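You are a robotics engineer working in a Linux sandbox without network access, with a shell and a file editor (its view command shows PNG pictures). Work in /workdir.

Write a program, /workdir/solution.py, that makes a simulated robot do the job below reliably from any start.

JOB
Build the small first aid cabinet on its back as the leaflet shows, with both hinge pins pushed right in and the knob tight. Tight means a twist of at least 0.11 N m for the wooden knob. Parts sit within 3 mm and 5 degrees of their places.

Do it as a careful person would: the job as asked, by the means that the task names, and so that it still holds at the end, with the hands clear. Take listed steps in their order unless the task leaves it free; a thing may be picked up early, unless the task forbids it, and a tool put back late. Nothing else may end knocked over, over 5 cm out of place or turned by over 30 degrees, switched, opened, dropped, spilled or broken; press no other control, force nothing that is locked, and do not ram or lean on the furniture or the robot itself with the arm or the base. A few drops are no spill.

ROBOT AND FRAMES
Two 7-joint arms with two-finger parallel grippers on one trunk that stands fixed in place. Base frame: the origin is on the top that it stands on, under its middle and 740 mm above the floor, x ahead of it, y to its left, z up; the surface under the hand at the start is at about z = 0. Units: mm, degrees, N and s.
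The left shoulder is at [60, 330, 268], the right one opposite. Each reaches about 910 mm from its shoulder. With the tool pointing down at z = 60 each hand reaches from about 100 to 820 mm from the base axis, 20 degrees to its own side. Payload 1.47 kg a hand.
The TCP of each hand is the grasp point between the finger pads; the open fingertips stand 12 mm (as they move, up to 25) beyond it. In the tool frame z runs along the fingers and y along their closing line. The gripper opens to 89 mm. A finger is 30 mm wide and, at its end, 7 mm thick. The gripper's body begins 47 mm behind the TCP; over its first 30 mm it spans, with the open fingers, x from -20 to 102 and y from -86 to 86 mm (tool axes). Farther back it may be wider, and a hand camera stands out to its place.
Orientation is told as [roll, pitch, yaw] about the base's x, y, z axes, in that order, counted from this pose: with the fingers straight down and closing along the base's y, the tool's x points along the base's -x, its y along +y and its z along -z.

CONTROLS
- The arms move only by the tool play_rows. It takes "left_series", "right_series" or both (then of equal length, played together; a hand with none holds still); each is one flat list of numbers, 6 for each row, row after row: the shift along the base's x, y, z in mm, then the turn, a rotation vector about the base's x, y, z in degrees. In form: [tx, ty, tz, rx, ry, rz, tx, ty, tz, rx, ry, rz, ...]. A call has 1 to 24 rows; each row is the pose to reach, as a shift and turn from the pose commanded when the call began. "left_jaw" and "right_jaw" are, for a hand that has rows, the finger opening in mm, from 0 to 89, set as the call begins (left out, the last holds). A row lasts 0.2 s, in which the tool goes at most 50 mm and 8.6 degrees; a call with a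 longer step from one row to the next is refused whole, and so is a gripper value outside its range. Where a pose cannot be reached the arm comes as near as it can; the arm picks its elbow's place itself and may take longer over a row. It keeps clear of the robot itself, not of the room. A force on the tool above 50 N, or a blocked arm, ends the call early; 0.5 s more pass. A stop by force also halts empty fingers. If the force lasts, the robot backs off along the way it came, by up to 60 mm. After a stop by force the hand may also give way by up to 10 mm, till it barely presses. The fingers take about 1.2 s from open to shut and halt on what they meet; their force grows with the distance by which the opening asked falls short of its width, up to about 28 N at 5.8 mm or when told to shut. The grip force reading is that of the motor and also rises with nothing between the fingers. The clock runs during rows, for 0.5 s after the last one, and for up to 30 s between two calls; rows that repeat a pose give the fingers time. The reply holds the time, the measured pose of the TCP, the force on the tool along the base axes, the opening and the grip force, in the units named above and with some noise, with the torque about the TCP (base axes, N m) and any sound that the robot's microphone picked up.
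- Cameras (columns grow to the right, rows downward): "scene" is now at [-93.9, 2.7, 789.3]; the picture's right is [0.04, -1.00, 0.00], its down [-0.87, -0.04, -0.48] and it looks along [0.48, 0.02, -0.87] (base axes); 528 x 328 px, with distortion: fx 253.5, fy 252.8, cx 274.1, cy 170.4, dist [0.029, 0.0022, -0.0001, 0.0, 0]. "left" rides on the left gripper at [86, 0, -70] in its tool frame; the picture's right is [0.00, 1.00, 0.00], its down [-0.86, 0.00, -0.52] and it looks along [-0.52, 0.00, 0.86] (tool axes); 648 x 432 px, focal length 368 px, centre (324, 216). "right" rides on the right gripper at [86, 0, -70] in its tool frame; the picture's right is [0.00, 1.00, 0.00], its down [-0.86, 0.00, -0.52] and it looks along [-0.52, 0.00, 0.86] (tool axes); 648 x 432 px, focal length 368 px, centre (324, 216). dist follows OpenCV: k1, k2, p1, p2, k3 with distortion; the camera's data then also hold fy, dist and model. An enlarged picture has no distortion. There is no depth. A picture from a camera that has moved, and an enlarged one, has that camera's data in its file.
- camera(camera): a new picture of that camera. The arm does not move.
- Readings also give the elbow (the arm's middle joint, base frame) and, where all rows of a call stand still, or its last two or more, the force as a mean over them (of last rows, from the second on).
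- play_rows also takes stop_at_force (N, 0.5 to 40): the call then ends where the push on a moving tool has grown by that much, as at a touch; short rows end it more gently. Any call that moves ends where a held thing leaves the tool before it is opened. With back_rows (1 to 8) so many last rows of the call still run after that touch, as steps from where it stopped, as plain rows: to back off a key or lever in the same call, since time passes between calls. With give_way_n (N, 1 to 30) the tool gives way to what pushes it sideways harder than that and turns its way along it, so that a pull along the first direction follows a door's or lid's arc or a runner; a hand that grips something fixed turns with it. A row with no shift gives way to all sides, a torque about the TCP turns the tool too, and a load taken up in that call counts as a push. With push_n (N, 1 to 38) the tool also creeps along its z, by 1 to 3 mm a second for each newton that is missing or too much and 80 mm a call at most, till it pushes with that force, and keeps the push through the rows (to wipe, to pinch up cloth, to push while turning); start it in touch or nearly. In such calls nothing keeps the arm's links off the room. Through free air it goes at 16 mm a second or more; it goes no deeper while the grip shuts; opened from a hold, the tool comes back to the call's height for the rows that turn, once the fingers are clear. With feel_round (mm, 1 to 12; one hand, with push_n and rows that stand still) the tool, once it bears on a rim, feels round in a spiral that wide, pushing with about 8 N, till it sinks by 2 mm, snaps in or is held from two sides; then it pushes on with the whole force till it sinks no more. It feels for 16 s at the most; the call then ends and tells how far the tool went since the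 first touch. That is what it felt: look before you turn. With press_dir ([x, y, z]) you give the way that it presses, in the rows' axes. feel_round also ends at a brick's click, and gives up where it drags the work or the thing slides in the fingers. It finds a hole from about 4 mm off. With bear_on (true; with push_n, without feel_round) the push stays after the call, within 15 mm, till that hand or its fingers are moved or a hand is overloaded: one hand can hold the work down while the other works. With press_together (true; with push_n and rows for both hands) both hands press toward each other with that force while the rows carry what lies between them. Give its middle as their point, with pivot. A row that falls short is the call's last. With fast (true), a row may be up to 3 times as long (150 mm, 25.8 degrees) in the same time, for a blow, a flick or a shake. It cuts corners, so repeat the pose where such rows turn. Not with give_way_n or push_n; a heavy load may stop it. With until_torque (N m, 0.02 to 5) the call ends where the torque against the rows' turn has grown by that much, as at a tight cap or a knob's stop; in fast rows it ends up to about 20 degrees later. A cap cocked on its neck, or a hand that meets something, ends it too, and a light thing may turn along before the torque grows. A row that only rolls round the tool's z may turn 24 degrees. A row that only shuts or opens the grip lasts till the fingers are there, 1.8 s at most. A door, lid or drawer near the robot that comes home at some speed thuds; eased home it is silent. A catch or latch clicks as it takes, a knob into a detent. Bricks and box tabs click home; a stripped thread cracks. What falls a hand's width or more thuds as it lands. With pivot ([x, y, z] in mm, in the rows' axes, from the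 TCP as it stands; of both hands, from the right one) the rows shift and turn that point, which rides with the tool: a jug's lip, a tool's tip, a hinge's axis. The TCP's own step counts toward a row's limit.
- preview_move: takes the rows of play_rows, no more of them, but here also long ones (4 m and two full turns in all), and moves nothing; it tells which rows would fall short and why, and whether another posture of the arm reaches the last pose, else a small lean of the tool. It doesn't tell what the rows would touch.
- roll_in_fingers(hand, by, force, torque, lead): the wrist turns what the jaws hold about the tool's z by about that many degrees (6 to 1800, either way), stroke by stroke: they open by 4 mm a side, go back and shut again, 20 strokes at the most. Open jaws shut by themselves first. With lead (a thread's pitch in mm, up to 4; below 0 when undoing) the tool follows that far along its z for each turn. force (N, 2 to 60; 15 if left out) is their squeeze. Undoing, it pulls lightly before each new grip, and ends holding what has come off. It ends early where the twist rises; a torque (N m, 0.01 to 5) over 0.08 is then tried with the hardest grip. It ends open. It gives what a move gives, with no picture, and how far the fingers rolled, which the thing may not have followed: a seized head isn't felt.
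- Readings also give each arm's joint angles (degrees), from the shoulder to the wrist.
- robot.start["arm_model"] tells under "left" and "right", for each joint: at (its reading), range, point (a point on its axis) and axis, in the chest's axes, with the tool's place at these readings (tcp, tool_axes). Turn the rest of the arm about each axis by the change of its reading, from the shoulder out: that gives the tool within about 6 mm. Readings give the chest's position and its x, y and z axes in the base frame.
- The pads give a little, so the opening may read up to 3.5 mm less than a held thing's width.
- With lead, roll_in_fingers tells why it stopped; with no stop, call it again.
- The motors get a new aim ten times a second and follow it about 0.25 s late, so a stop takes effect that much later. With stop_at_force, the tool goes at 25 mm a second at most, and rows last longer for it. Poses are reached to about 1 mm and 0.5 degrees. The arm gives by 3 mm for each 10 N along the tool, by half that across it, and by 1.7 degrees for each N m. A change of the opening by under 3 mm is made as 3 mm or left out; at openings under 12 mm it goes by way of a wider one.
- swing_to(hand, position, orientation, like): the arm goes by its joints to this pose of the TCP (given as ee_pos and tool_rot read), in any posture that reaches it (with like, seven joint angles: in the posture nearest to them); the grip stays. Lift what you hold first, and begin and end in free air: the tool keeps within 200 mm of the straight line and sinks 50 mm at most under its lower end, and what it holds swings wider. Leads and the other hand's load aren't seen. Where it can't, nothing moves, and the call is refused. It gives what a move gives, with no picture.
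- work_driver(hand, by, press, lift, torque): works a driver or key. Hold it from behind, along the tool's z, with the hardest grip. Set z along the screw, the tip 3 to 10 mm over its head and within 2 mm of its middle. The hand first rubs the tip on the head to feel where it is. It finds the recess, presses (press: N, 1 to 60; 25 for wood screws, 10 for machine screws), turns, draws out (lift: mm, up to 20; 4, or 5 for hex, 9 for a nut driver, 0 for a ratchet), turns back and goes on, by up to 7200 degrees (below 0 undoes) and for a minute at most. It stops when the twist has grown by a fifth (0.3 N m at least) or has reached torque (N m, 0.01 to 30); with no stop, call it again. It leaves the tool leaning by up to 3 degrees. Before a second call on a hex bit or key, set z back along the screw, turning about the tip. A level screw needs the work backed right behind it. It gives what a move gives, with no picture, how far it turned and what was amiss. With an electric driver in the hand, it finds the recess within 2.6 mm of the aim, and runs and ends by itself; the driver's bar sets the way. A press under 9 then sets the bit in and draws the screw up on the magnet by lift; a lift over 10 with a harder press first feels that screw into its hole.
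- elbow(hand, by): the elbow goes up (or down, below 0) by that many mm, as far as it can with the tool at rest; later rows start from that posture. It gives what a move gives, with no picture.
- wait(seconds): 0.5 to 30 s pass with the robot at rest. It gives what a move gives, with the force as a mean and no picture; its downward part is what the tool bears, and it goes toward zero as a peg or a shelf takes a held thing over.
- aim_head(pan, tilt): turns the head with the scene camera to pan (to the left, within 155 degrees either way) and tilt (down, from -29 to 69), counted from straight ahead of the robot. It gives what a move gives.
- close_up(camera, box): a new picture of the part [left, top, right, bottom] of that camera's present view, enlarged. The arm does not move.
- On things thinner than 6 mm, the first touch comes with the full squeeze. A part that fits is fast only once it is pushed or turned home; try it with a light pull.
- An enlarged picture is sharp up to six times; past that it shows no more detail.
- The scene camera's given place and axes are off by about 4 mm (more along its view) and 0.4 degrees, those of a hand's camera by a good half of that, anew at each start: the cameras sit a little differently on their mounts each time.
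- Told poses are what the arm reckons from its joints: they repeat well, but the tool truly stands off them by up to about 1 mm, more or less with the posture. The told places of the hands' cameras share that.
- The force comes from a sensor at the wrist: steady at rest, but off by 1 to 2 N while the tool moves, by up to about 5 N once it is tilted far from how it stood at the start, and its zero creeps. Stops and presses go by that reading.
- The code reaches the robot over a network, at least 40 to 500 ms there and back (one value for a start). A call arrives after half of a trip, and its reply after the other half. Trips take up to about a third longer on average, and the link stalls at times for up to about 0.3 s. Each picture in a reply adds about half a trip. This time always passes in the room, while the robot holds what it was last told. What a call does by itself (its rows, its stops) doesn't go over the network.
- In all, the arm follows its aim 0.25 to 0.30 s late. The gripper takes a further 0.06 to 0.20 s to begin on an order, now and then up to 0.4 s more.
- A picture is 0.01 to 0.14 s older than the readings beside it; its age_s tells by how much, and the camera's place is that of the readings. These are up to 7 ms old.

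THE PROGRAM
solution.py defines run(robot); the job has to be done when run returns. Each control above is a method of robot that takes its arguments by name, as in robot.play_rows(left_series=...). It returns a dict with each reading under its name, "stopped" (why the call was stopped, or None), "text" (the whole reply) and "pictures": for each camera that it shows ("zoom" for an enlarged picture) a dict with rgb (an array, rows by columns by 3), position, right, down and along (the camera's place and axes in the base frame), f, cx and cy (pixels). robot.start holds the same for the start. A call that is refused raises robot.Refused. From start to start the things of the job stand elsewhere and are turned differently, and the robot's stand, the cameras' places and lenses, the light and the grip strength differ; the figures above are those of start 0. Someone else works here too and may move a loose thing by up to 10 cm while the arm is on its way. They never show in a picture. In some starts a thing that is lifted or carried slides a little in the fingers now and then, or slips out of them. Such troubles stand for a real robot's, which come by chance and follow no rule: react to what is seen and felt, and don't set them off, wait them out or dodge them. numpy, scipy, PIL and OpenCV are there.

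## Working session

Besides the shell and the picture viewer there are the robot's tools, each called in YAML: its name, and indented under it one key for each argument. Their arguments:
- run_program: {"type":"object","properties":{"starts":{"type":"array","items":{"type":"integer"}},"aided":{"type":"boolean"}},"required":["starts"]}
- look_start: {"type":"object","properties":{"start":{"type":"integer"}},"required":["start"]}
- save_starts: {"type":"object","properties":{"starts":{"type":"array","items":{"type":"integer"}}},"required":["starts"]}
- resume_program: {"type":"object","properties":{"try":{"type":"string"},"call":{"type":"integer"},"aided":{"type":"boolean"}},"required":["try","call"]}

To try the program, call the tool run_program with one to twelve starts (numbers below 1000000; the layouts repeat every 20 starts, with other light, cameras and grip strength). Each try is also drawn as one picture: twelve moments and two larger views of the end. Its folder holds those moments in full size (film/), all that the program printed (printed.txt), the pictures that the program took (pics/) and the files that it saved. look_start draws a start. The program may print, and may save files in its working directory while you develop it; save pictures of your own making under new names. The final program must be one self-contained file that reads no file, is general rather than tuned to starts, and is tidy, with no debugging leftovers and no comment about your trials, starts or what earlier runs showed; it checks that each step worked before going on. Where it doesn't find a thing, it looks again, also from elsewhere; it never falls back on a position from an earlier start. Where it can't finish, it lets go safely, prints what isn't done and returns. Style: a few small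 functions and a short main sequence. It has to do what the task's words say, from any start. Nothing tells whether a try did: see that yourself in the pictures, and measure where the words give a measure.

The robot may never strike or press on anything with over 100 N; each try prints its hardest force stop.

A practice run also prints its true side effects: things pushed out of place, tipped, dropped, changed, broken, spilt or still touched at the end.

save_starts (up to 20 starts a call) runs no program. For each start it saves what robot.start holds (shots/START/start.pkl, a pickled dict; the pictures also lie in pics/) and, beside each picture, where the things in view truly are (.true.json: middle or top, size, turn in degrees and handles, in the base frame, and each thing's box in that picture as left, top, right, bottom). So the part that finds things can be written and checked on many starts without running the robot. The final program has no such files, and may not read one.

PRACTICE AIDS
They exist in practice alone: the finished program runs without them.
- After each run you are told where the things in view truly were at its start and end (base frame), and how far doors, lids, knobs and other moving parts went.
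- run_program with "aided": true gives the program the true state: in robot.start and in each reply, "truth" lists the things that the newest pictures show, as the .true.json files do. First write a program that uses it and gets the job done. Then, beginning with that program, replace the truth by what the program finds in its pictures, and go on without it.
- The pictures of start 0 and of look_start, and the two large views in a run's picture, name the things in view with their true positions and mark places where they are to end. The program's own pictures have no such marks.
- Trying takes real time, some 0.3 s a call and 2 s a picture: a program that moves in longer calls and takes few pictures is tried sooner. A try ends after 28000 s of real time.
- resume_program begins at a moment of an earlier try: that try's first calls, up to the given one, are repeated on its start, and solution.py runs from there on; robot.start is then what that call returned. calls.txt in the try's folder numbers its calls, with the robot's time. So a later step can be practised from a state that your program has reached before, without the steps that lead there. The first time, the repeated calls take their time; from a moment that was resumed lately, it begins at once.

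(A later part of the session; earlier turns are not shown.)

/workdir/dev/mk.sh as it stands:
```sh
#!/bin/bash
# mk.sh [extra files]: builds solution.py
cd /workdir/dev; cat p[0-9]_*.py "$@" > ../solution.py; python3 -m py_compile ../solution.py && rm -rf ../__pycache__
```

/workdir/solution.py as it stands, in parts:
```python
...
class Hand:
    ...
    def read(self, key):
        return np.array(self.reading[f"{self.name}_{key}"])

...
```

```bash
cd /workdir/dev; python3 ok.py 057; grep -n "as_euler" ../solution.py; cat ok.py
```

```text
057_start83 missing [] worst [('divider', [-0.9, -1.1, 0.0]), ('glazed cabinet door', [-0.5, 1.0, 0.0])] pins [0.5, -0.2] tilt 0
057_start86 missing [] worst [('hinge pin', [-1.6, 1.1, 0.1]), ('plain side', [-0.9, 1.2, -0.0])] pins [0.6, -1.6] tilt 0
057_start89 missing [] worst [('end board', [0.0, 1.7, 0.1]), ('guard rail', [1.1, 1.0, -0.1])] pins [0.3, 0.9] tilt 0
057_start91 missing [] worst [('plain side', [-1.1, 0.2, 0.0]), ('divider', [0.1, -1.0, -0.0])] pins [0.8, -0.1] tilt 0
057_start95 missing [] worst [('wooden knob', [1.6, 0.7, -0.1]), ('hinge pin', [1.6, 0.6, -0.0])] pins [1.6, 0.4] tilt 0
057_start98 missing [] worst [('hinge pin', [-0.6, 1.2, 0.0]), ('hinge side', [-1.1, -0.3, 0.0])] pins [-0.2, -0.6] tilt 0
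1194:def xyy(T): return np.r_[T[:3,3],Rotation.from_matrix(T[:3,:3]).as_euler('xyz',degrees=True)]
import pickle,glob,sys,numpy as np
want={'hinge side':[(0,-90,40)],'plain side':[(0,83,34)],'end board':[(-126,0,39),(126,0,39)],'grooved shelf':[(-42,0,35),(42,0,35)],'divider':[(0,0,31)],
 'guard rail':[(-100,0,66),(-16,0,66),(68,0,66)],'glazed cabinet door':[(0,-7,84)],'hinge pin':[(128,-97,78),(-128,-97,78)],'wooden knob':[(0,70.5,99)]}
for d in sorted(glob.glob(f'/workdir/runs/{int(sys.argv[1]):03d}_start*')):
    D=pickle.load(open(d+'/dump.pkl','rb')); seen={}
    F=[f for f in D['fits'] if f['who']=='refit']
    for p in D['pics']:
        t=p['truth'] or []; pan=[x for x in t if x['name']=='cabinet back panel']; f=[f for f in F if f['n']<=p_n] if (p_n:=next(i for i,q in enumerate(D['pics']) if q is p)) else []
        if not pan or not f: continue
        R=f[-1]['T'][:3,:3]; c=np.array(pan[0]['centre'])
        for x in t:
            if x['name'] in want:
                r=(x['centre']-c)@R; k=int(np.argmin([np.linalg.norm(r-w) for w in want[x['name']]])); e=r-want[x['name']][k]
                if np.linalg.norm(e)<30: seen[x['name'],k]=(e,x['tilt'])
    miss=[(n,k) for n in want for k in range(len(want[n])) if (n,k) not in seen]
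    worst=sorted(seen.items(),key=lambda kv:-np.linalg.norm(kv[1][0]))[:2]
    print(d.split('/')[-1],'missing',miss,'worst',[(k[0],e.round(1).tolist()) for k,(e,_) in worst],'pins',[seen.get(('hinge pin',k),([9]*3,))[0][0].round(1).item() for k in (0,1) if ('hinge pin',k) in seen],'tilt',max(t for k,(_,t) in seen.items() if 'pin' not in k[0]))
```

```bash
cd /workdir/dev; cat p0_head.py p1_shapes.py p2_vision.py p3_hands.py
```

```text
"""Builds the first aid cabinet of the leaflet, lying on its back.

Every part is found by fitting its outline to pictures of the hand cameras; the scene camera only
shows where the leaflet stands, to keep the hands off it. Each step is checked, and tried again if
it did not work. A pose is a 4 x 4 matrix in mm. A part's origin is the middle of its top face,
with x along its length and z up.
"""
import itertools
from contextlib import suppress
from dataclasses import dataclass

import cv2
import numpy as np
from scipy.spatial.transform import Rotation


class Trouble(Exception):
    """A step did not work."""


class Blocked(Trouble):
    """A hand did not get where it was sent."""


# ---------------------------------------------------------------- poses

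def pose(x=0.0, y=0.0, z=0.0, yaw=0.0, pitch=0.0, roll=0.0):
    T = np.eye(4)
    T[:3, :3] = Rotation.from_euler("xyz", [roll, pitch, yaw], degrees=True).as_matrix()
    T[:3, 3] = x, y, z
    return T


def nudge(step):
    """The pose for a shift and a rotation vector in degrees."""
    T = pose(*step[:3])
    T[:3, :3] = Rotation.from_rotvec(step[3:], degrees=True).as_matrix()
    return T


def as_step(T):
    return np.r_[T[:3, 3], Rotation.from_matrix(T[:3, :3]).as_rotvec(degrees=True)]


def inv(T):
    return np.linalg.inv(T)


def apply(T, points):
    return np.asarray(points, float) @ T[:3, :3].T + T[:3, 3]


def yaw_of(T):
    return np.degrees(np.arctan2(T[1, 0], T[0, 0]))


def wrap(angle):
    return (angle + 180) % 360 - 180


def level(T):
    return pose(*T[:3, 3], yaw_of(T))


def distance(T, point):
    """How far a pose is from a point, seen from above."""
    return np.linalg.norm(T[:2, 3] - point[:2])


def unit(v):
    return v / np.maximum(np.linalg.norm(v, axis=-1, keepdims=True), 1e-9)


# ---------------------------------------------------------------- shapes of the parts

# Weights of red, green and blue under which a material is brighter than what is around it.
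PALE, RED, SHADED_RED, GREEN = (0.5, 0.5, 0), (1.5, -1.5, 0), (0.7, -1, -1), (-0.5, 1, 0)
SHADED_PALE, BRASS, STEEL, SHINY = (2, 0, -2), (0, 1, -1.5), (-0.2, 0, 1), (1, 0, -0.4)


def edge(a, b, out, tint, gap=4.0):
    """Rows of [point, tangent, outward direction, tint] along a straight edge."""
    a, b = np.array(a, float), np.array(b, float)
    count = max(2, round(np.linalg.norm(b - a) / gap))
    points = a + (b - a) * ((np.arange(count) + 1) / (count + 1))[:, None]
    return np.c_[points, np.tile(np.r_[unit(b - a), out, tint], (count, 1))]


def outline(corners, z=0.0, tint=PALE, gap=4.0):
    """The rim of a level face, anticlockwise round the material."""
    corners = np.c_[corners, np.full(len(corners), z)]
    return np.vstack([edge(a, b, np.cross(unit(b - a), (0, 0, 1)), tint, gap)
                      for a, b in zip(corners, np.roll(corners, -1, 0))])


def rectangle(length, width, x=0.0, y=0.0):
    return [(x + i * length / 2, y + j * width / 2) for i, j in ((-1, -1), (1, -1), (1, 1), (-1, 1))]


def block(length, width, top, foot, x=0.0, y=0.0):
    return [(x - length / 2, y - width / 2, foot), (x + length / 2, y + width / 2, top)]


class Shape:
    """What shows of a part (fixed edges, and contours that depend on the eye) and what it hides."""

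    def __init__(self, edges, blocks, contours=()):
        self.edges = np.vstack([np.zeros((0, 12)), *edges])
        self.blocks, self.contours = np.array(blocks, float), contours

    def seen_from(self, eye):
        return np.vstack([self.edges, *(contour(eye) for contour in self.contours)])


def board(length, thick, height, cuts=(), cut_width=13, cut_depth=5, extra=()):
    """A board on edge, with grooves or notches at the given places in its +y face."""
    corners = rectangle(length, thick)
    for x in sorted(cuts, reverse=True):
        a, b, c, d = rectangle(cut_width, cut_depth, x, (thick - cut_depth) / 2)
        corners[-1:-1] = c, b, a, d
    return Shape([outline(corners, gap=3)], [block(length, thick, 0, -height), *extra])


def turned(profile, tint, frame=np.eye(4)):
    """The contour, for any eye, of a round piece given by (radius, z) from foot to top."""
    profile = np.array(profile, float)
    normals = unit(np.diff(profile, axis=0))[:, ::-1] * (1, -1)
    angles = np.linspace(0, 2 * np.pi, 36, endpoint=False)
    radial = np.c_[np.cos(angles), np.sin(angles), 0 * angles]

    def contour(eye):
        eye = apply(inv(frame), eye)
        facing = [n[0] * (radial @ eye - r) + n[1] * (eye[2] - z) > 0 for (r, z), n in zip(profile, normals)]
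        rows = []
        for i, (r, z) in enumerate(profile[1:-1]):
            n = normals[i] + normals[i + 1]
            rim = np.c_[r * radial + (0, 0, z), np.cross((0, 0, 1), radial), n[0] * radial + (0, 0, n[1]), [tint] * 36]
            rows.append(rim[facing[i] != facing[i + 1]])
        for (r, z), (r2, z2), n in zip(profile, profile[1:], normals):
            cosine = (r * n[0] - n[1] * (eye[2] - z)) / (n[0] * np.hypot(*eye[:2]) + 1e-9)
            for turn in (-1, 1) if abs(cosine) < 1 else ():
                out = pose(yaw=np.degrees(np.arctan2(eye[1], eye[0]) + turn * np.arccos(cosine)))[:3, 0]
                rows.append(edge(r * out + (0, 0, z), r2 * out + (0, 0, z2), out, tint, gap=1.5))
        return carried(frame, np.vstack(rows))
    return contour


def bar(length, width, height):
    """The contour, for any eye above it, of a red square bar with shaded ends."""
    rim = outline(rectangle(length, width), tint=RED, gap=3)
    rim[rim[:, 6] != 0, 9:] = SHADED_RED

    def contour(eye):
        rows = rim.copy()
        rows[np.sum((eye - rim[:, :3]) * rim[:, 6:9], 1) > 0, 2] -= height
        return rows
    return contour


def carried(T, rows):
    return np.c_[apply(T, rows[:, :3]), rows[:, 3:6] @ T[:3, :3].T, rows[:, 6:9] @ T[:3, :3].T, rows[:, 9:]]


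END_X, SHELF_X, RAIL_X, SIDE_Y = (-126, 126), (-42, 42), (-100, -16, 68), 83
GROOVES = END_X + SHELF_X
MORTISES = [rectangle(41, 13, x, y)[::-1] for x in (-85, 85) for y in (-SIDE_Y, SIDE_Y)]

PANEL = Shape([outline(c) for c in [rectangle(280, 190), *MORTISES]], [block(280, 190, 0, -12)])
PANEL_CORNER = Shape([edge((-100, -95, 0), (100, -95, 0), (0, -1, 0), PALE),
                      edge((140, -80, -12), (140, 95, -12), (1, 0, 0), SHADED_PALE)], PANEL.blocks)
HINGE_SIDE = board(280, 12, 66, GROOVES + RAIL_X, extra=[block(18, 14, 12, -18, x, -13) for x in (-131, 131)])
PLAIN_SIDE = board(280, 12, 66, GROOVES + tuple(-x for x in RAIL_X))
END_BOARD = board(163, 12, 66)
SHELF = board(163, 12, 58, [0], 10, 4)
DIVIDER = board(79, 9, 50)
RAIL = Shape([], [block(163, 12, 0, -12)], [bar(163, 12, 12)])
CROSS = [apply(pose(yaw=yaw), (x, y, 0))[:2] for yaw in (0, 90, 180, 270) for x, y in ((33, -11), (33, 11), (11, 11))]
DOOR = Shape([outline(rectangle(280, 178)), outline(rectangle(200, 104)[::-1]), outline(CROSS, 12, GREEN),
              *(edge((x + 9 * s, -90, 2), (x + 9 * s, -97, 2), (s, 0, 0), SHINY, 1)
                for x in (-112.5, 112.5) for s in (-1, 1))],
             [*(block(280, 37, 0, -12, 0, y) for y in (-70.5, 70.5)), *(block(40, 178, 0, -12, x) for x in (-120, 120)),
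              block(66, 22, 12, 0), block(22, 66, 12, 0),
              *(block(18, 36, 2, -12, x, -85) for x in (-112.5, 112.5))])
KNOB = Shape([], [block(21, 21, -4, -14), block(12, 12, -14, -30)],
             [turned([(0, -14), (15, -14), (15, -4), (0, 0)], RED), turned([(0, -30), (9, -30), (9, -14)], RED)])
PIN = Shape([], [block(14, 8, 4, -6, 7.5)],
            [turned([(0, 0), (5, 0), (6, 1), (6, 14), (5, 15), (0, 15)], BRASS, pose(pitch=90)),
             turned([(0, -39), (1, -39), (2, -35), (2, 0)], STEEL, pose(pitch=90))])
SHEET = carried(pose(pitch=-60), outline(rectangle(308, 420, 154), gap=20))


def joined(parts):
    """One shape from (shape, pose) pairs that stand square to each other."""
    edges, blocks = [], []
    for shape, T in parts:
        edges.append(carried(T, shape.edges))
        blocks.extend(np.sort(apply(T, shape.blocks), axis=1))
    return Shape(edges, blocks)


# ---------------------------------------------------------------- seeing

class Picture:
    """A picture with its camera's pose, and the (pose, blocks) of the fingers in front of it."""

    def __init__(self, data, camera, screens=()):
        self.rgb = data["rgb"].astype(np.float32)
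        self.f, self.centre = data["f"], np.array([data["cx"], data["cy"]]) - 0.5
        self.camera, self.screens = camera, list(screens)

    def project(self, points):
        p = apply(inv(self.camera), points)
        return self.centre + self.f * p[..., :2] / np.maximum(p[..., 2:], 1)

    def colours(self, uv):
        return cv2.remap(self.rgb, uv.astype(np.float32), None, cv2.INTER_LINEAR, borderMode=cv2.BORDER_REPLICATE)

    def shows(self, points, screens=()):
        """Which of the points are in the picture and behind none of the blocks."""
        uv = self.project(points)
        clear = np.all((uv > 3) & (uv < np.array(self.rgb.shape[1::-1]) - 4), axis=1)
        for T, blocks in [*self.screens, *screens]:
            eye = apply(inv(T), self.camera[:3, 3])
            rays = apply(inv(T), points) - eye + 1e-9
            ends = (blocks - eye)[:, :, None] / rays
            enter, leave = ends.min(1).max(2), ends.max(1).min(2)
            clear &= ~np.any((enter < leave) & (leave > 0) & (enter < 1 - 1.5 / np.linalg.norm(rays, axis=1)), axis=0)
        return clear


def camera_pose(data):
    T = pose(*data["position"])
    T[:3, :3] = Rotation.from_matrix(np.c_[data["right"], data["down"], data["along"]]).as_matrix()
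    return T


def edges_in_view(pic, shape, T, screens):
    rows = shape.seen_from(apply(inv(T), pic.camera[:3, 3]))
    return rows[pic.shows(apply(T, rows[:, :3]), [(T, shape.blocks), *screens])]


def likeness(shape, T, pic, screens=(), pick=np.min):
    """The share of the lengthwise or of the crosswise edges, as picked, that show where the pose has them."""
    rows = edges_in_view(pic, shape, T, screens)
    if not len(rows):
        return 0.0
    across = rows[:, None, :3] + np.array([-2.1, -1.4, -0.7, 0.7, 1.4, 2.1])[:, None] * rows[:, None, 6:9]
    colours = pic.colours(pic.project(apply(T, across)))
    values = np.einsum("nsc,nc->ns", colours, rows[:, 9:])
    step = (values[:, :3].mean(1) - values[:, 3:].mean(1)) / (colours[:, :3].mean((1, 2)) + 40)
    facing = rows[:, 6:8] ** 2
    return pick(np.clip(step / 0.15, 0, 1) @ facing / (facing.sum(0) + 0.5))


def match_edges(pic, shape, T, reach, screens):
    """For the shape's edge points in view: the point, the outward normal in the picture,
    the pixels by which the edge truly lies farther out, and its contrast."""
    rows = edges_in_view(pic, shape, T, screens)
    if not len(rows):
        return np.zeros((0, 3)), np.zeros((0, 2)), np.zeros(0), np.zeros(0)
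    points = apply(T, rows[:, :3])
    uv = pic.project(points)
    along, out = (pic.project(apply(T, rows[:, :3] + rows[:, k:k + 3])) - uv for k in (3, 6))
    normal = unit(along)[:, ::-1] * (1, -1)
    normal *= np.where(np.sum(normal * out, 1) < 0, -1, 1)[:, None]
    width = np.clip(reach * pic.f / np.linalg.norm(points - pic.camera[:3, 3], axis=1), 2, 30)
    steps = np.arange(-width.max() - 4, width.max() + 4, 0.5)
    lines = uv[:, None] + steps[:, None] * normal[:, None]
    colours = sum(pic.colours(lines + k * along[:, None]) for k in (-0.8, -0.4, 0, 0.4, 0.8)) / 5
    drop, light_drop = (-cv2.GaussianBlur(np.gradient(np.einsum("nsc,nc->ns", c, rows[:, 9:]), axis=1), (0, 1), 1.2)
                        for c in (7 * colours, colours ** 2.4))
    peak = (drop[:, 1:-1] >= drop[:, :-2]) & (drop[:, 1:-1] > drop[:, 2:]) & (abs(steps[1:-1]) < width[:, None] + 0.5)
    merit = np.where(peak, drop[:, 1:-1], 0) * np.exp(-0.5 * (steps[1:-1] / width[:, None]) ** 2)
    i, k = np.arange(len(rows)), merit.argmax(1) + 1
    contrast = np.where(merit.max(1) > 0, drop[i, k], 0)
    # A blurred edge is centred where the light, not the pixel value, falls fastest.
    k = np.clip(k, 3, len(steps) - 4)
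    k += np.argmax([light_drop[i, k + j] for j in range(-2, 3)], axis=0) - 2
    before, top, after = (light_drop[i, k + j] for j in (-1, 0, 1))
    offset = steps[k] + 0.25 * np.clip((after - before) / np.maximum(2 * top - before - after, 1e-6), -1, 1)
    return points, normal, offset, contrast


def edge_slopes(pic, points, normal, frame):
    """How each edge point moves along its normal when the frame that carries it is nudged."""
    p = apply(inv(pic.camera), points)
    grad = np.c_[normal, -np.sum(normal * p[:, :2], 1) / p[:, 2]] * pic.f / p[:, 2:]
    grad = grad @ pic.camera[:3, :3].T @ frame[:3, :3]
    return np.c_[grad, np.radians(np.cross(apply(inv(frame), points), grad))]


def edge_weights(offset, contrast, slack):
    return np.clip((contrast - 5) / 25, 0, 1) / (1 + (offset / slack) ** 2) ** 2


def fit(shape, guess, pics, spread, screens=(), reach=4.0):
    """The pose near the guess that suits the pictures best, and its likeness in the worst of them.
    spread is how far the guess may be off along and about its own axes."""
    T, bleed = guess, 0.0
    prior = np.diag(1 / np.r_[spread, 0.1] ** 2)
    for now in np.geomspace(reach, 0.5, 9):
        H, g = prior.copy(), -prior @ np.r_[as_step(inv(guess) @ T), bleed]
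        for pic in pics:
            points, normal, offset, contrast = match_edges(pic, shape, T, now, screens)
            scale = pic.f / np.linalg.norm(points - pic.camera[:3, 3], axis=1)
            J = np.c_[edge_slopes(pic, points, normal, T), np.ones(len(points))]
            w = edge_weights(offset - bleed, contrast, np.maximum(0.8 * now * scale, 0.8))
            H += J.T @ (J * w[:, None])
            g += J.T @ (w * (offset - bleed))
        step = np.linalg.solve(H, g)
        T, bleed = T @ nudge(step[:6]), bleed + step[6]
    return T, min(likeness(shape, T, pic, screens) for pic in pics)


def search(shape, height, pic, count=8, cell=2.0, span=300):
    """Level poses at a given height where a picture shows outlines like the shape's."""
    eye, along = pic.camera[:3, 3], pic.camera[:3, 2]
    middle = eye + along * (height - eye[2]) / along[2]
    steps = np.arange(-span, span, cell)
    grid = middle + np.stack([*np.meshgrid(steps, steps), np.zeros((len(steps),) * 2)], -1)
    colours = pic.colours(pic.project(grid))
    shown = pic.shows(grid.reshape(-1, 3)).reshape(grid.shape[:2])
    rows = shape.seen_from(np.array([0, 0, 400.0]))
    rows = rows[abs(rows[:, 2]) < 5]
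    facing = unit(rows[:, 6:8]) ** 2
    weights = facing @ facing.sum(0) ** -0.7
    answers = {}
    for tint in set(map(tuple, rows[:, 9:])):
        slope = np.stack([cv2.Scharr(colours @ np.float32(tint), -1, *d) / 16 for d in ((1, 0), (0, 1))], -1)
        size = np.linalg.norm(slope, axis=-1)
        for k in range(24):
            answer = np.clip(-unit(slope) @ pose(yaw=15 * k)[:2, 0], 0, 1) ** 6 * size / (size + 20) * shown
            answers[tint, k] = np.pad(cv2.blur(answer.astype(np.float32), (2, 2)), 100)
    best, best_yaw = np.zeros((2, *shown.shape), np.float32)
    for yaw in np.arange(0, 360, np.clip(np.degrees(1.5 * cell / abs(rows[:, 0]).max()), 1.5, 15)):
        total = np.zeros_like(best)
        for row, weight in zip(carried(pose(yaw=yaw), rows), weights):
            j, i = np.round(row[:2] / cell).astype(int) + 100
            answer = answers[tuple(row[9:]), round(np.degrees(np.arctan2(row[7], row[6])) / 15) % 24]
            cv2.scaleAdd(answer[i:i + len(steps), j:j + len(steps)], weight, total, total)
        best_yaw[total > best] = yaw
        best = np.maximum(best, total)
    peaks = np.argwhere(best == cv2.dilate(best, np.ones((13, 13))))
    return [pose(*grid[i, j], best_yaw[i, j]) for i, j in sorted(peaks, key=lambda p: -best[p[0], p[1]])[:count]]


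def fit_mount(shape, guess, pics):
    """The error in the camera's pose that makes its pictures of one level shape agree, and that shape's pose."""
    T, error, told = guess, np.eye(4), [pic.camera for pic in pics]
    prior = np.diag(1 / np.array([20, 20, 0.5, 0.1, 0.1, 5, 3, 3, 3, 0.3, 0.3, 0.3]) ** 2)
    for reach in np.geomspace(8, 1, 10):
        H, g = prior.copy(), -prior @ np.r_[as_step(inv(guess) @ T), as_step(error)]
        for pic in pics:
            points, normal, offset, contrast = match_edges(pic, shape, T, reach, [])
            J = np.c_[edge_slopes(pic, points, normal, T), -edge_slopes(pic, points, normal, pic.camera)]
            w = 0.1 * edge_weights(offset, contrast, reach)
            H += J.T @ (J * w[:, None])
            g += J.T @ (w * offset)
        step = np.linalg.solve(H, g)
        T, error = T @ nudge(step[:6]), error @ nudge(step[6:])
        for pic, camera in zip(pics, told):
            pic.camera = camera @ error
    return error, T


class Leaflet:
    """The leaflet's stand and the wall behind it, which the hands keep away from."""

    def __init__(self):
        self.foot = None  # the middle of the sheet's lower edge

    def locate(self, robot, pan):
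        robot.aim_head(pan=pan, tilt=55)
        data = robot.camera(camera="scene")["pictures"]["scene"]
        pic, spots = Picture(data, camera_pose(data)), np.mgrid[300:800:4, -300:300:4, 0:1].reshape(3, -1).T
        inside, outside = (pic.colours(pic.project(spots[:, None] + SHEET[:, :3] + k * SHEET[:, 6:9])).min(-1)
                           for k in (-4, 7))
        merit = np.mean((inside - outside) / (inside + outside + 40), axis=1)
        if merit.max() < 0.15:
            raise Trouble("the leaflet is not to be seen")
        self.foot = spots[merit.argmax()]

    def before(self, T):
        """A pose, drawn back towards the robot if that is needed to leave a hand room."""
        return pose(min(self.foot[0] - 55 - T[0, 3], 0)) @ T

    def clearance(self, points):
        """About how far the nearest of the points is from the stand or the wall."""
        if self.foot is None:
            return np.inf
        x, y, z = (points - self.foot).T
        return min(np.max([z / 2 - 0.87 * x, abs(y) - 210, z - 265], axis=0).min(), 210 - x.max())


# ---------------------------------------------------------------- hands

TRAVEL_HEIGHT, ROOM = 190, 14
EASY_POSTURE = [-34, -32, 0, 135, 0, 78, -124]


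def finger_reach(opening):
    """How far the fingertips stand beyond the grasp point."""
    return np.interp(opening, [12, 30, 45, 60, 70, 89], [25.2, 25, 23.8, 21, 18.5, 12])


def hull(opening):
    """Points round a hand: its fingers, its camera, its body and the wrist."""
    fingers = [(x, s * y, z) for x in (-18, 18) for s in (-1, 1)
               for y, z in ((opening / 2 + 8, -25), (opening / 3 + 56, 42), (opening / 3 + 56, 75))]
    rings = [apply(pose(yaw=yaw), (np.interp(z, [45, 160, 200], [40, 50, 65]), 0, z))
             for yaw in range(0, 360, 30) for z in range(45, 300, 30)]
    return fingers + rings + list(itertools.product((-104, -70), (-22, 22), (45, 95)))


class Hand:
    """One arm. Its pose has z up along the fingers, y along their closing line, and the camera towards -x."""

    def __init__(self, robot, name, leaflet):
        self.robot, self.name, self.leaflet = robot, name, leaflet
        self.side = 1 if name == "left" else -1
        self.shoulder = np.array([60, 330 * self.side])
        self.reading = robot.start
        self.mount = inv(self.now()) @ camera_pose(robot.start["pictures"][name])
        self.part = self.held = self.way = None  # what it holds, how, and by which way

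    def read(self, key):
        return np.array(self.reading[f"{self.name}_{key}"])

    def now(self):
        return pose(*self.read("ee_pos"), *self.read("tool_rot")[::-1])

    def gap(self, goal):
        """The largest of the mm and degrees by which the hand is off a pose."""
        return np.abs(as_step(inv(goal) @ self.now())).max()

    def outward(self, T):
        """The direction from the shoulder to a pose."""
        return np.degrees(np.arctan2(*(T[:2, 3] - self.shoulder)[::-1]))

    def twist(self, T):
        """How far the wrist is from mid-range at a pose; near a half turn, on the side where it is now."""
        bias = 0.1 * self.side * self.read("joint angles")[6]
        return bias + wrap(yaw_of(T) - self.outward(T) - 180 - bias)

    def between(self, start, goal, share):
        """A pose on the straight way to a goal, with the wrist turning within its range."""
        first, last = (self.outward(T) + 180 + self.twist(T) for T in (start, goal))
        lean = pose(yaw=-first) @ start
        tilt = as_step(pose(yaw=-last) @ goal @ inv(lean))[3:]
        T = pose(yaw=first + share * (last - first)) @ nudge(np.r_[0, 0, 0, share * tilt]) @ lean
        T[:3, 3] = start[:3, 3] + share * (goal - start)[:3, 3]
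        return T

    def line(self, start, goal, stride, turn=7.0):
        half = as_step(inv(start) @ self.between(start, goal, 0.5))
        count = int(2 * max(np.linalg.norm(half[:3]) / stride, np.linalg.norm(half[3:]) / turn)) + 1
        return [self.between(start, goal, (i + 1) / count) for i in range(count)]

    def route(self, goal):
        """The corners of a way up, over everything on the table, and down to a goal."""
        return [pose(z=max(TRAVEL_HEIGHT - T[2, 3], 0)) @ T for T in (self.now(), goal)] + [goal]

    def series(self, poses):
        now, rows = self.now(), [np.zeros(6)]
        for T in poses:
            turn = as_step(T @ inv(now))[3:]
            turn = min(turn, turn - 360 * unit(turn), key=lambda v: np.linalg.norm(v - rows[-1][3:]))
            rows.append(np.r_[(T - now)[:3, 3], turn])
        return {f"{self.name}_series": np.round(rows[1:], 2).ravel().tolist()}

    def room(self, poses, opening):
        """How far the hand keeps from the leaflet and the wall at the poses."""
        points = hull(opening)
        return min(self.leaflet.clearance(apply(T, points)) for T in poses)

    def reaches(self, opening, goal, *further):
        """Whether the hand can travel to a goal and on through further poses."""
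        corners = [self.now(), *self.route(goal), *further]
        fine, coarse = ([T for a, b in zip(corners, corners[1:]) for T in self.line(a, b, *steps)]
                        for steps in ((15, 7), (200, 60)))
        try:
            return (self.room(fine, opening) > ROOM
                    and "short" not in self.robot.preview_move(**self.series(coarse))["text"])
        except self.robot.Refused:
            return False

    def play(self, poses, **options):
        """Goes through the poses, a row each; tells whether that was stopped."""
        self.reading = self.robot.play_rows(**self.series(poses), **options)
        if self.part:
            self.part.last = self.now() @ self.held
            if self.read("grip_width") < self.part.width - 4:
                name, self.part = self.part.name, None
                raise Trouble(f"the {name} slipped out of the fingers")
        return bool(self.reading["stopped"])

    def move(self, goal, stride=40.0, settle=2):
        """A straight move through free air."""
        path = self.line(self.now(), goal, stride) + [goal] * settle
        for i in range(0, len(path), 22):
            poses = path[i:i + 22]
            if self.play(poses) or self.gap(poses[-1]) > 8:
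                raise Blocked(f"the {self.name} hand does not get through")

    def push(self, shift, force, stride=5.0):
        """A slow shift that ends where it meets that force; tells whether it did."""
        goal = pose(*shift) @ self.now()
        stride = max(stride, np.linalg.norm(shift) / 21)
        return self.play(self.line(self.now(), goal, stride) + [goal], stop_at_force=force)

    def peck(self, start, shift, force, stride=1.5):
        """A push from a pose close by. The arm makes no tiny steps, hence the detour."""
        detour = pose(z=4) @ start @ pose(yaw=1.5)
        path = self.line(start, pose(*shift) @ start, stride)
        return self.play([*self.line(self.now(), detour, 40), start, start, *path, path[-1]], stop_at_force=force)

    def shift_load(self, goal, stride=40.0):
        self.move(goal @ inv(self.held), stride)

    def offset(self, target):
        """Where the load is, along and about the axes of its target."""
        return as_step(inv(target) @ self.now() @ self.held)

    def raise_elbow(self):
        """Turning the hand swings the elbow aside bit by bit, till a joint runs out of room; this undoes that."""
        if abs(self.read("joint angles")[2]) > 20:
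            self.reading = self.robot.elbow(hand=self.name, by=300)

    def travel(self, goal):
        for T in self.route(goal):
            if T is goal or self.gap(T) > 2:
                self.raise_elbow()
                self.move(T, settle=2 * (T is goal))

    def park(self):
        """Goes aside, and there into a posture that leaves all joints room."""
        aside = pose(310, 500 * self.side, 300, 90 * self.side)
        with suppress(Blocked):
            if self.gap(aside) > 5:
                self.travel(aside)
        if self.now()[2, 3] < TRAVEL_HEIGHT - 10:
            self.push(20 * unit(self.now()[:3, 3]), 10)  # away from the trunk
            raise Trouble(f"the {self.name} hand does not get up")
        if self.gap(aside) > 5 or np.abs(self.read("joint angles") - EASY_POSTURE).max() > 20:
            self.reading = self.robot.swing_to(hand=self.name, position=aside[:3, 3].tolist(),
                                               orientation=[0, 0, 90 * self.side], like=EASY_POSTURE)

    def grip(self, opening, at=None):
        self.play([self.now() if at is None else at], **{f"{self.name}_jaw": float(opening)})
        return float(self.read("grip_width"))

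    def let_go(self):
        self.part = None
        self.grip(min(self.read("grip_width") + 8, 89))
        self.move(pose(z=60) @ self.now(), stride=20)

    def look(self):
        half = self.read("grip_width") / 2
        fingers = [block(34, 18, 47, -finger_reach(2 * half) - 2, 0, s * (half + 8)) for s in (-1, 1)]
        links = [block(36, 28, 47, 8, 0, s * (half + 13)) for s in (-1, 1)]
        data = self.robot.camera(camera=self.name)["pictures"][self.name]
        return Picture(data, self.now() @ self.mount, [(self.now(), np.array(fingers + links))])

    def light_across_fingers(self, heights):
        """Places along the closing line, and at which of them a new picture shows other than the black fingers."""
        across, pic = np.arange(-14, 14, 0.05), self.look()
        red = pic.colours(pic.project(apply(self.now(), [[(-15, y, z) for y in across] for z in heights])))[..., 0]
        return across, red > 1.5 * np.percentile(red, 10) + 11

    def viewpoint(self, target, away, yaw, tilt=10.0):
        """The pose from which the camera looks at a point, tilt degrees forward of straight down."""
        T = pose(yaw=yaw * self.side, pitch=31 - tilt)
        T[:3, 3] = target - apply(T @ self.mount, (0, 0, away))
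        return T
```

```bash
cd /workdir/dev; ./mk.sh; cp ../solution.py old/v58_solution.py; wc -l ../solution.py; awk 'length>120' ../solution.py | wc -l; grep -n "truth\|pickle\|open(" ../solution.py; python3 - <<'E'
import ast,re,collections
s=open('/workdir/solution.py').read()
t=ast.parse(s)
names=collections.Counter(re.findall(r'[A-Za-z_]\w*',s))
for n in ast.walk(t):
    if isinstance(n,(ast.FunctionDef,ast.ClassDef)) and names[n.name]<2: print('unused',n.name)
    if isinstance(n,ast.Name) and isinstance(n.ctx,ast.Store) and names[n.id]<2: print('unused',n.id)
E
```

```text
1186 ../solution.py
0
unused run
```

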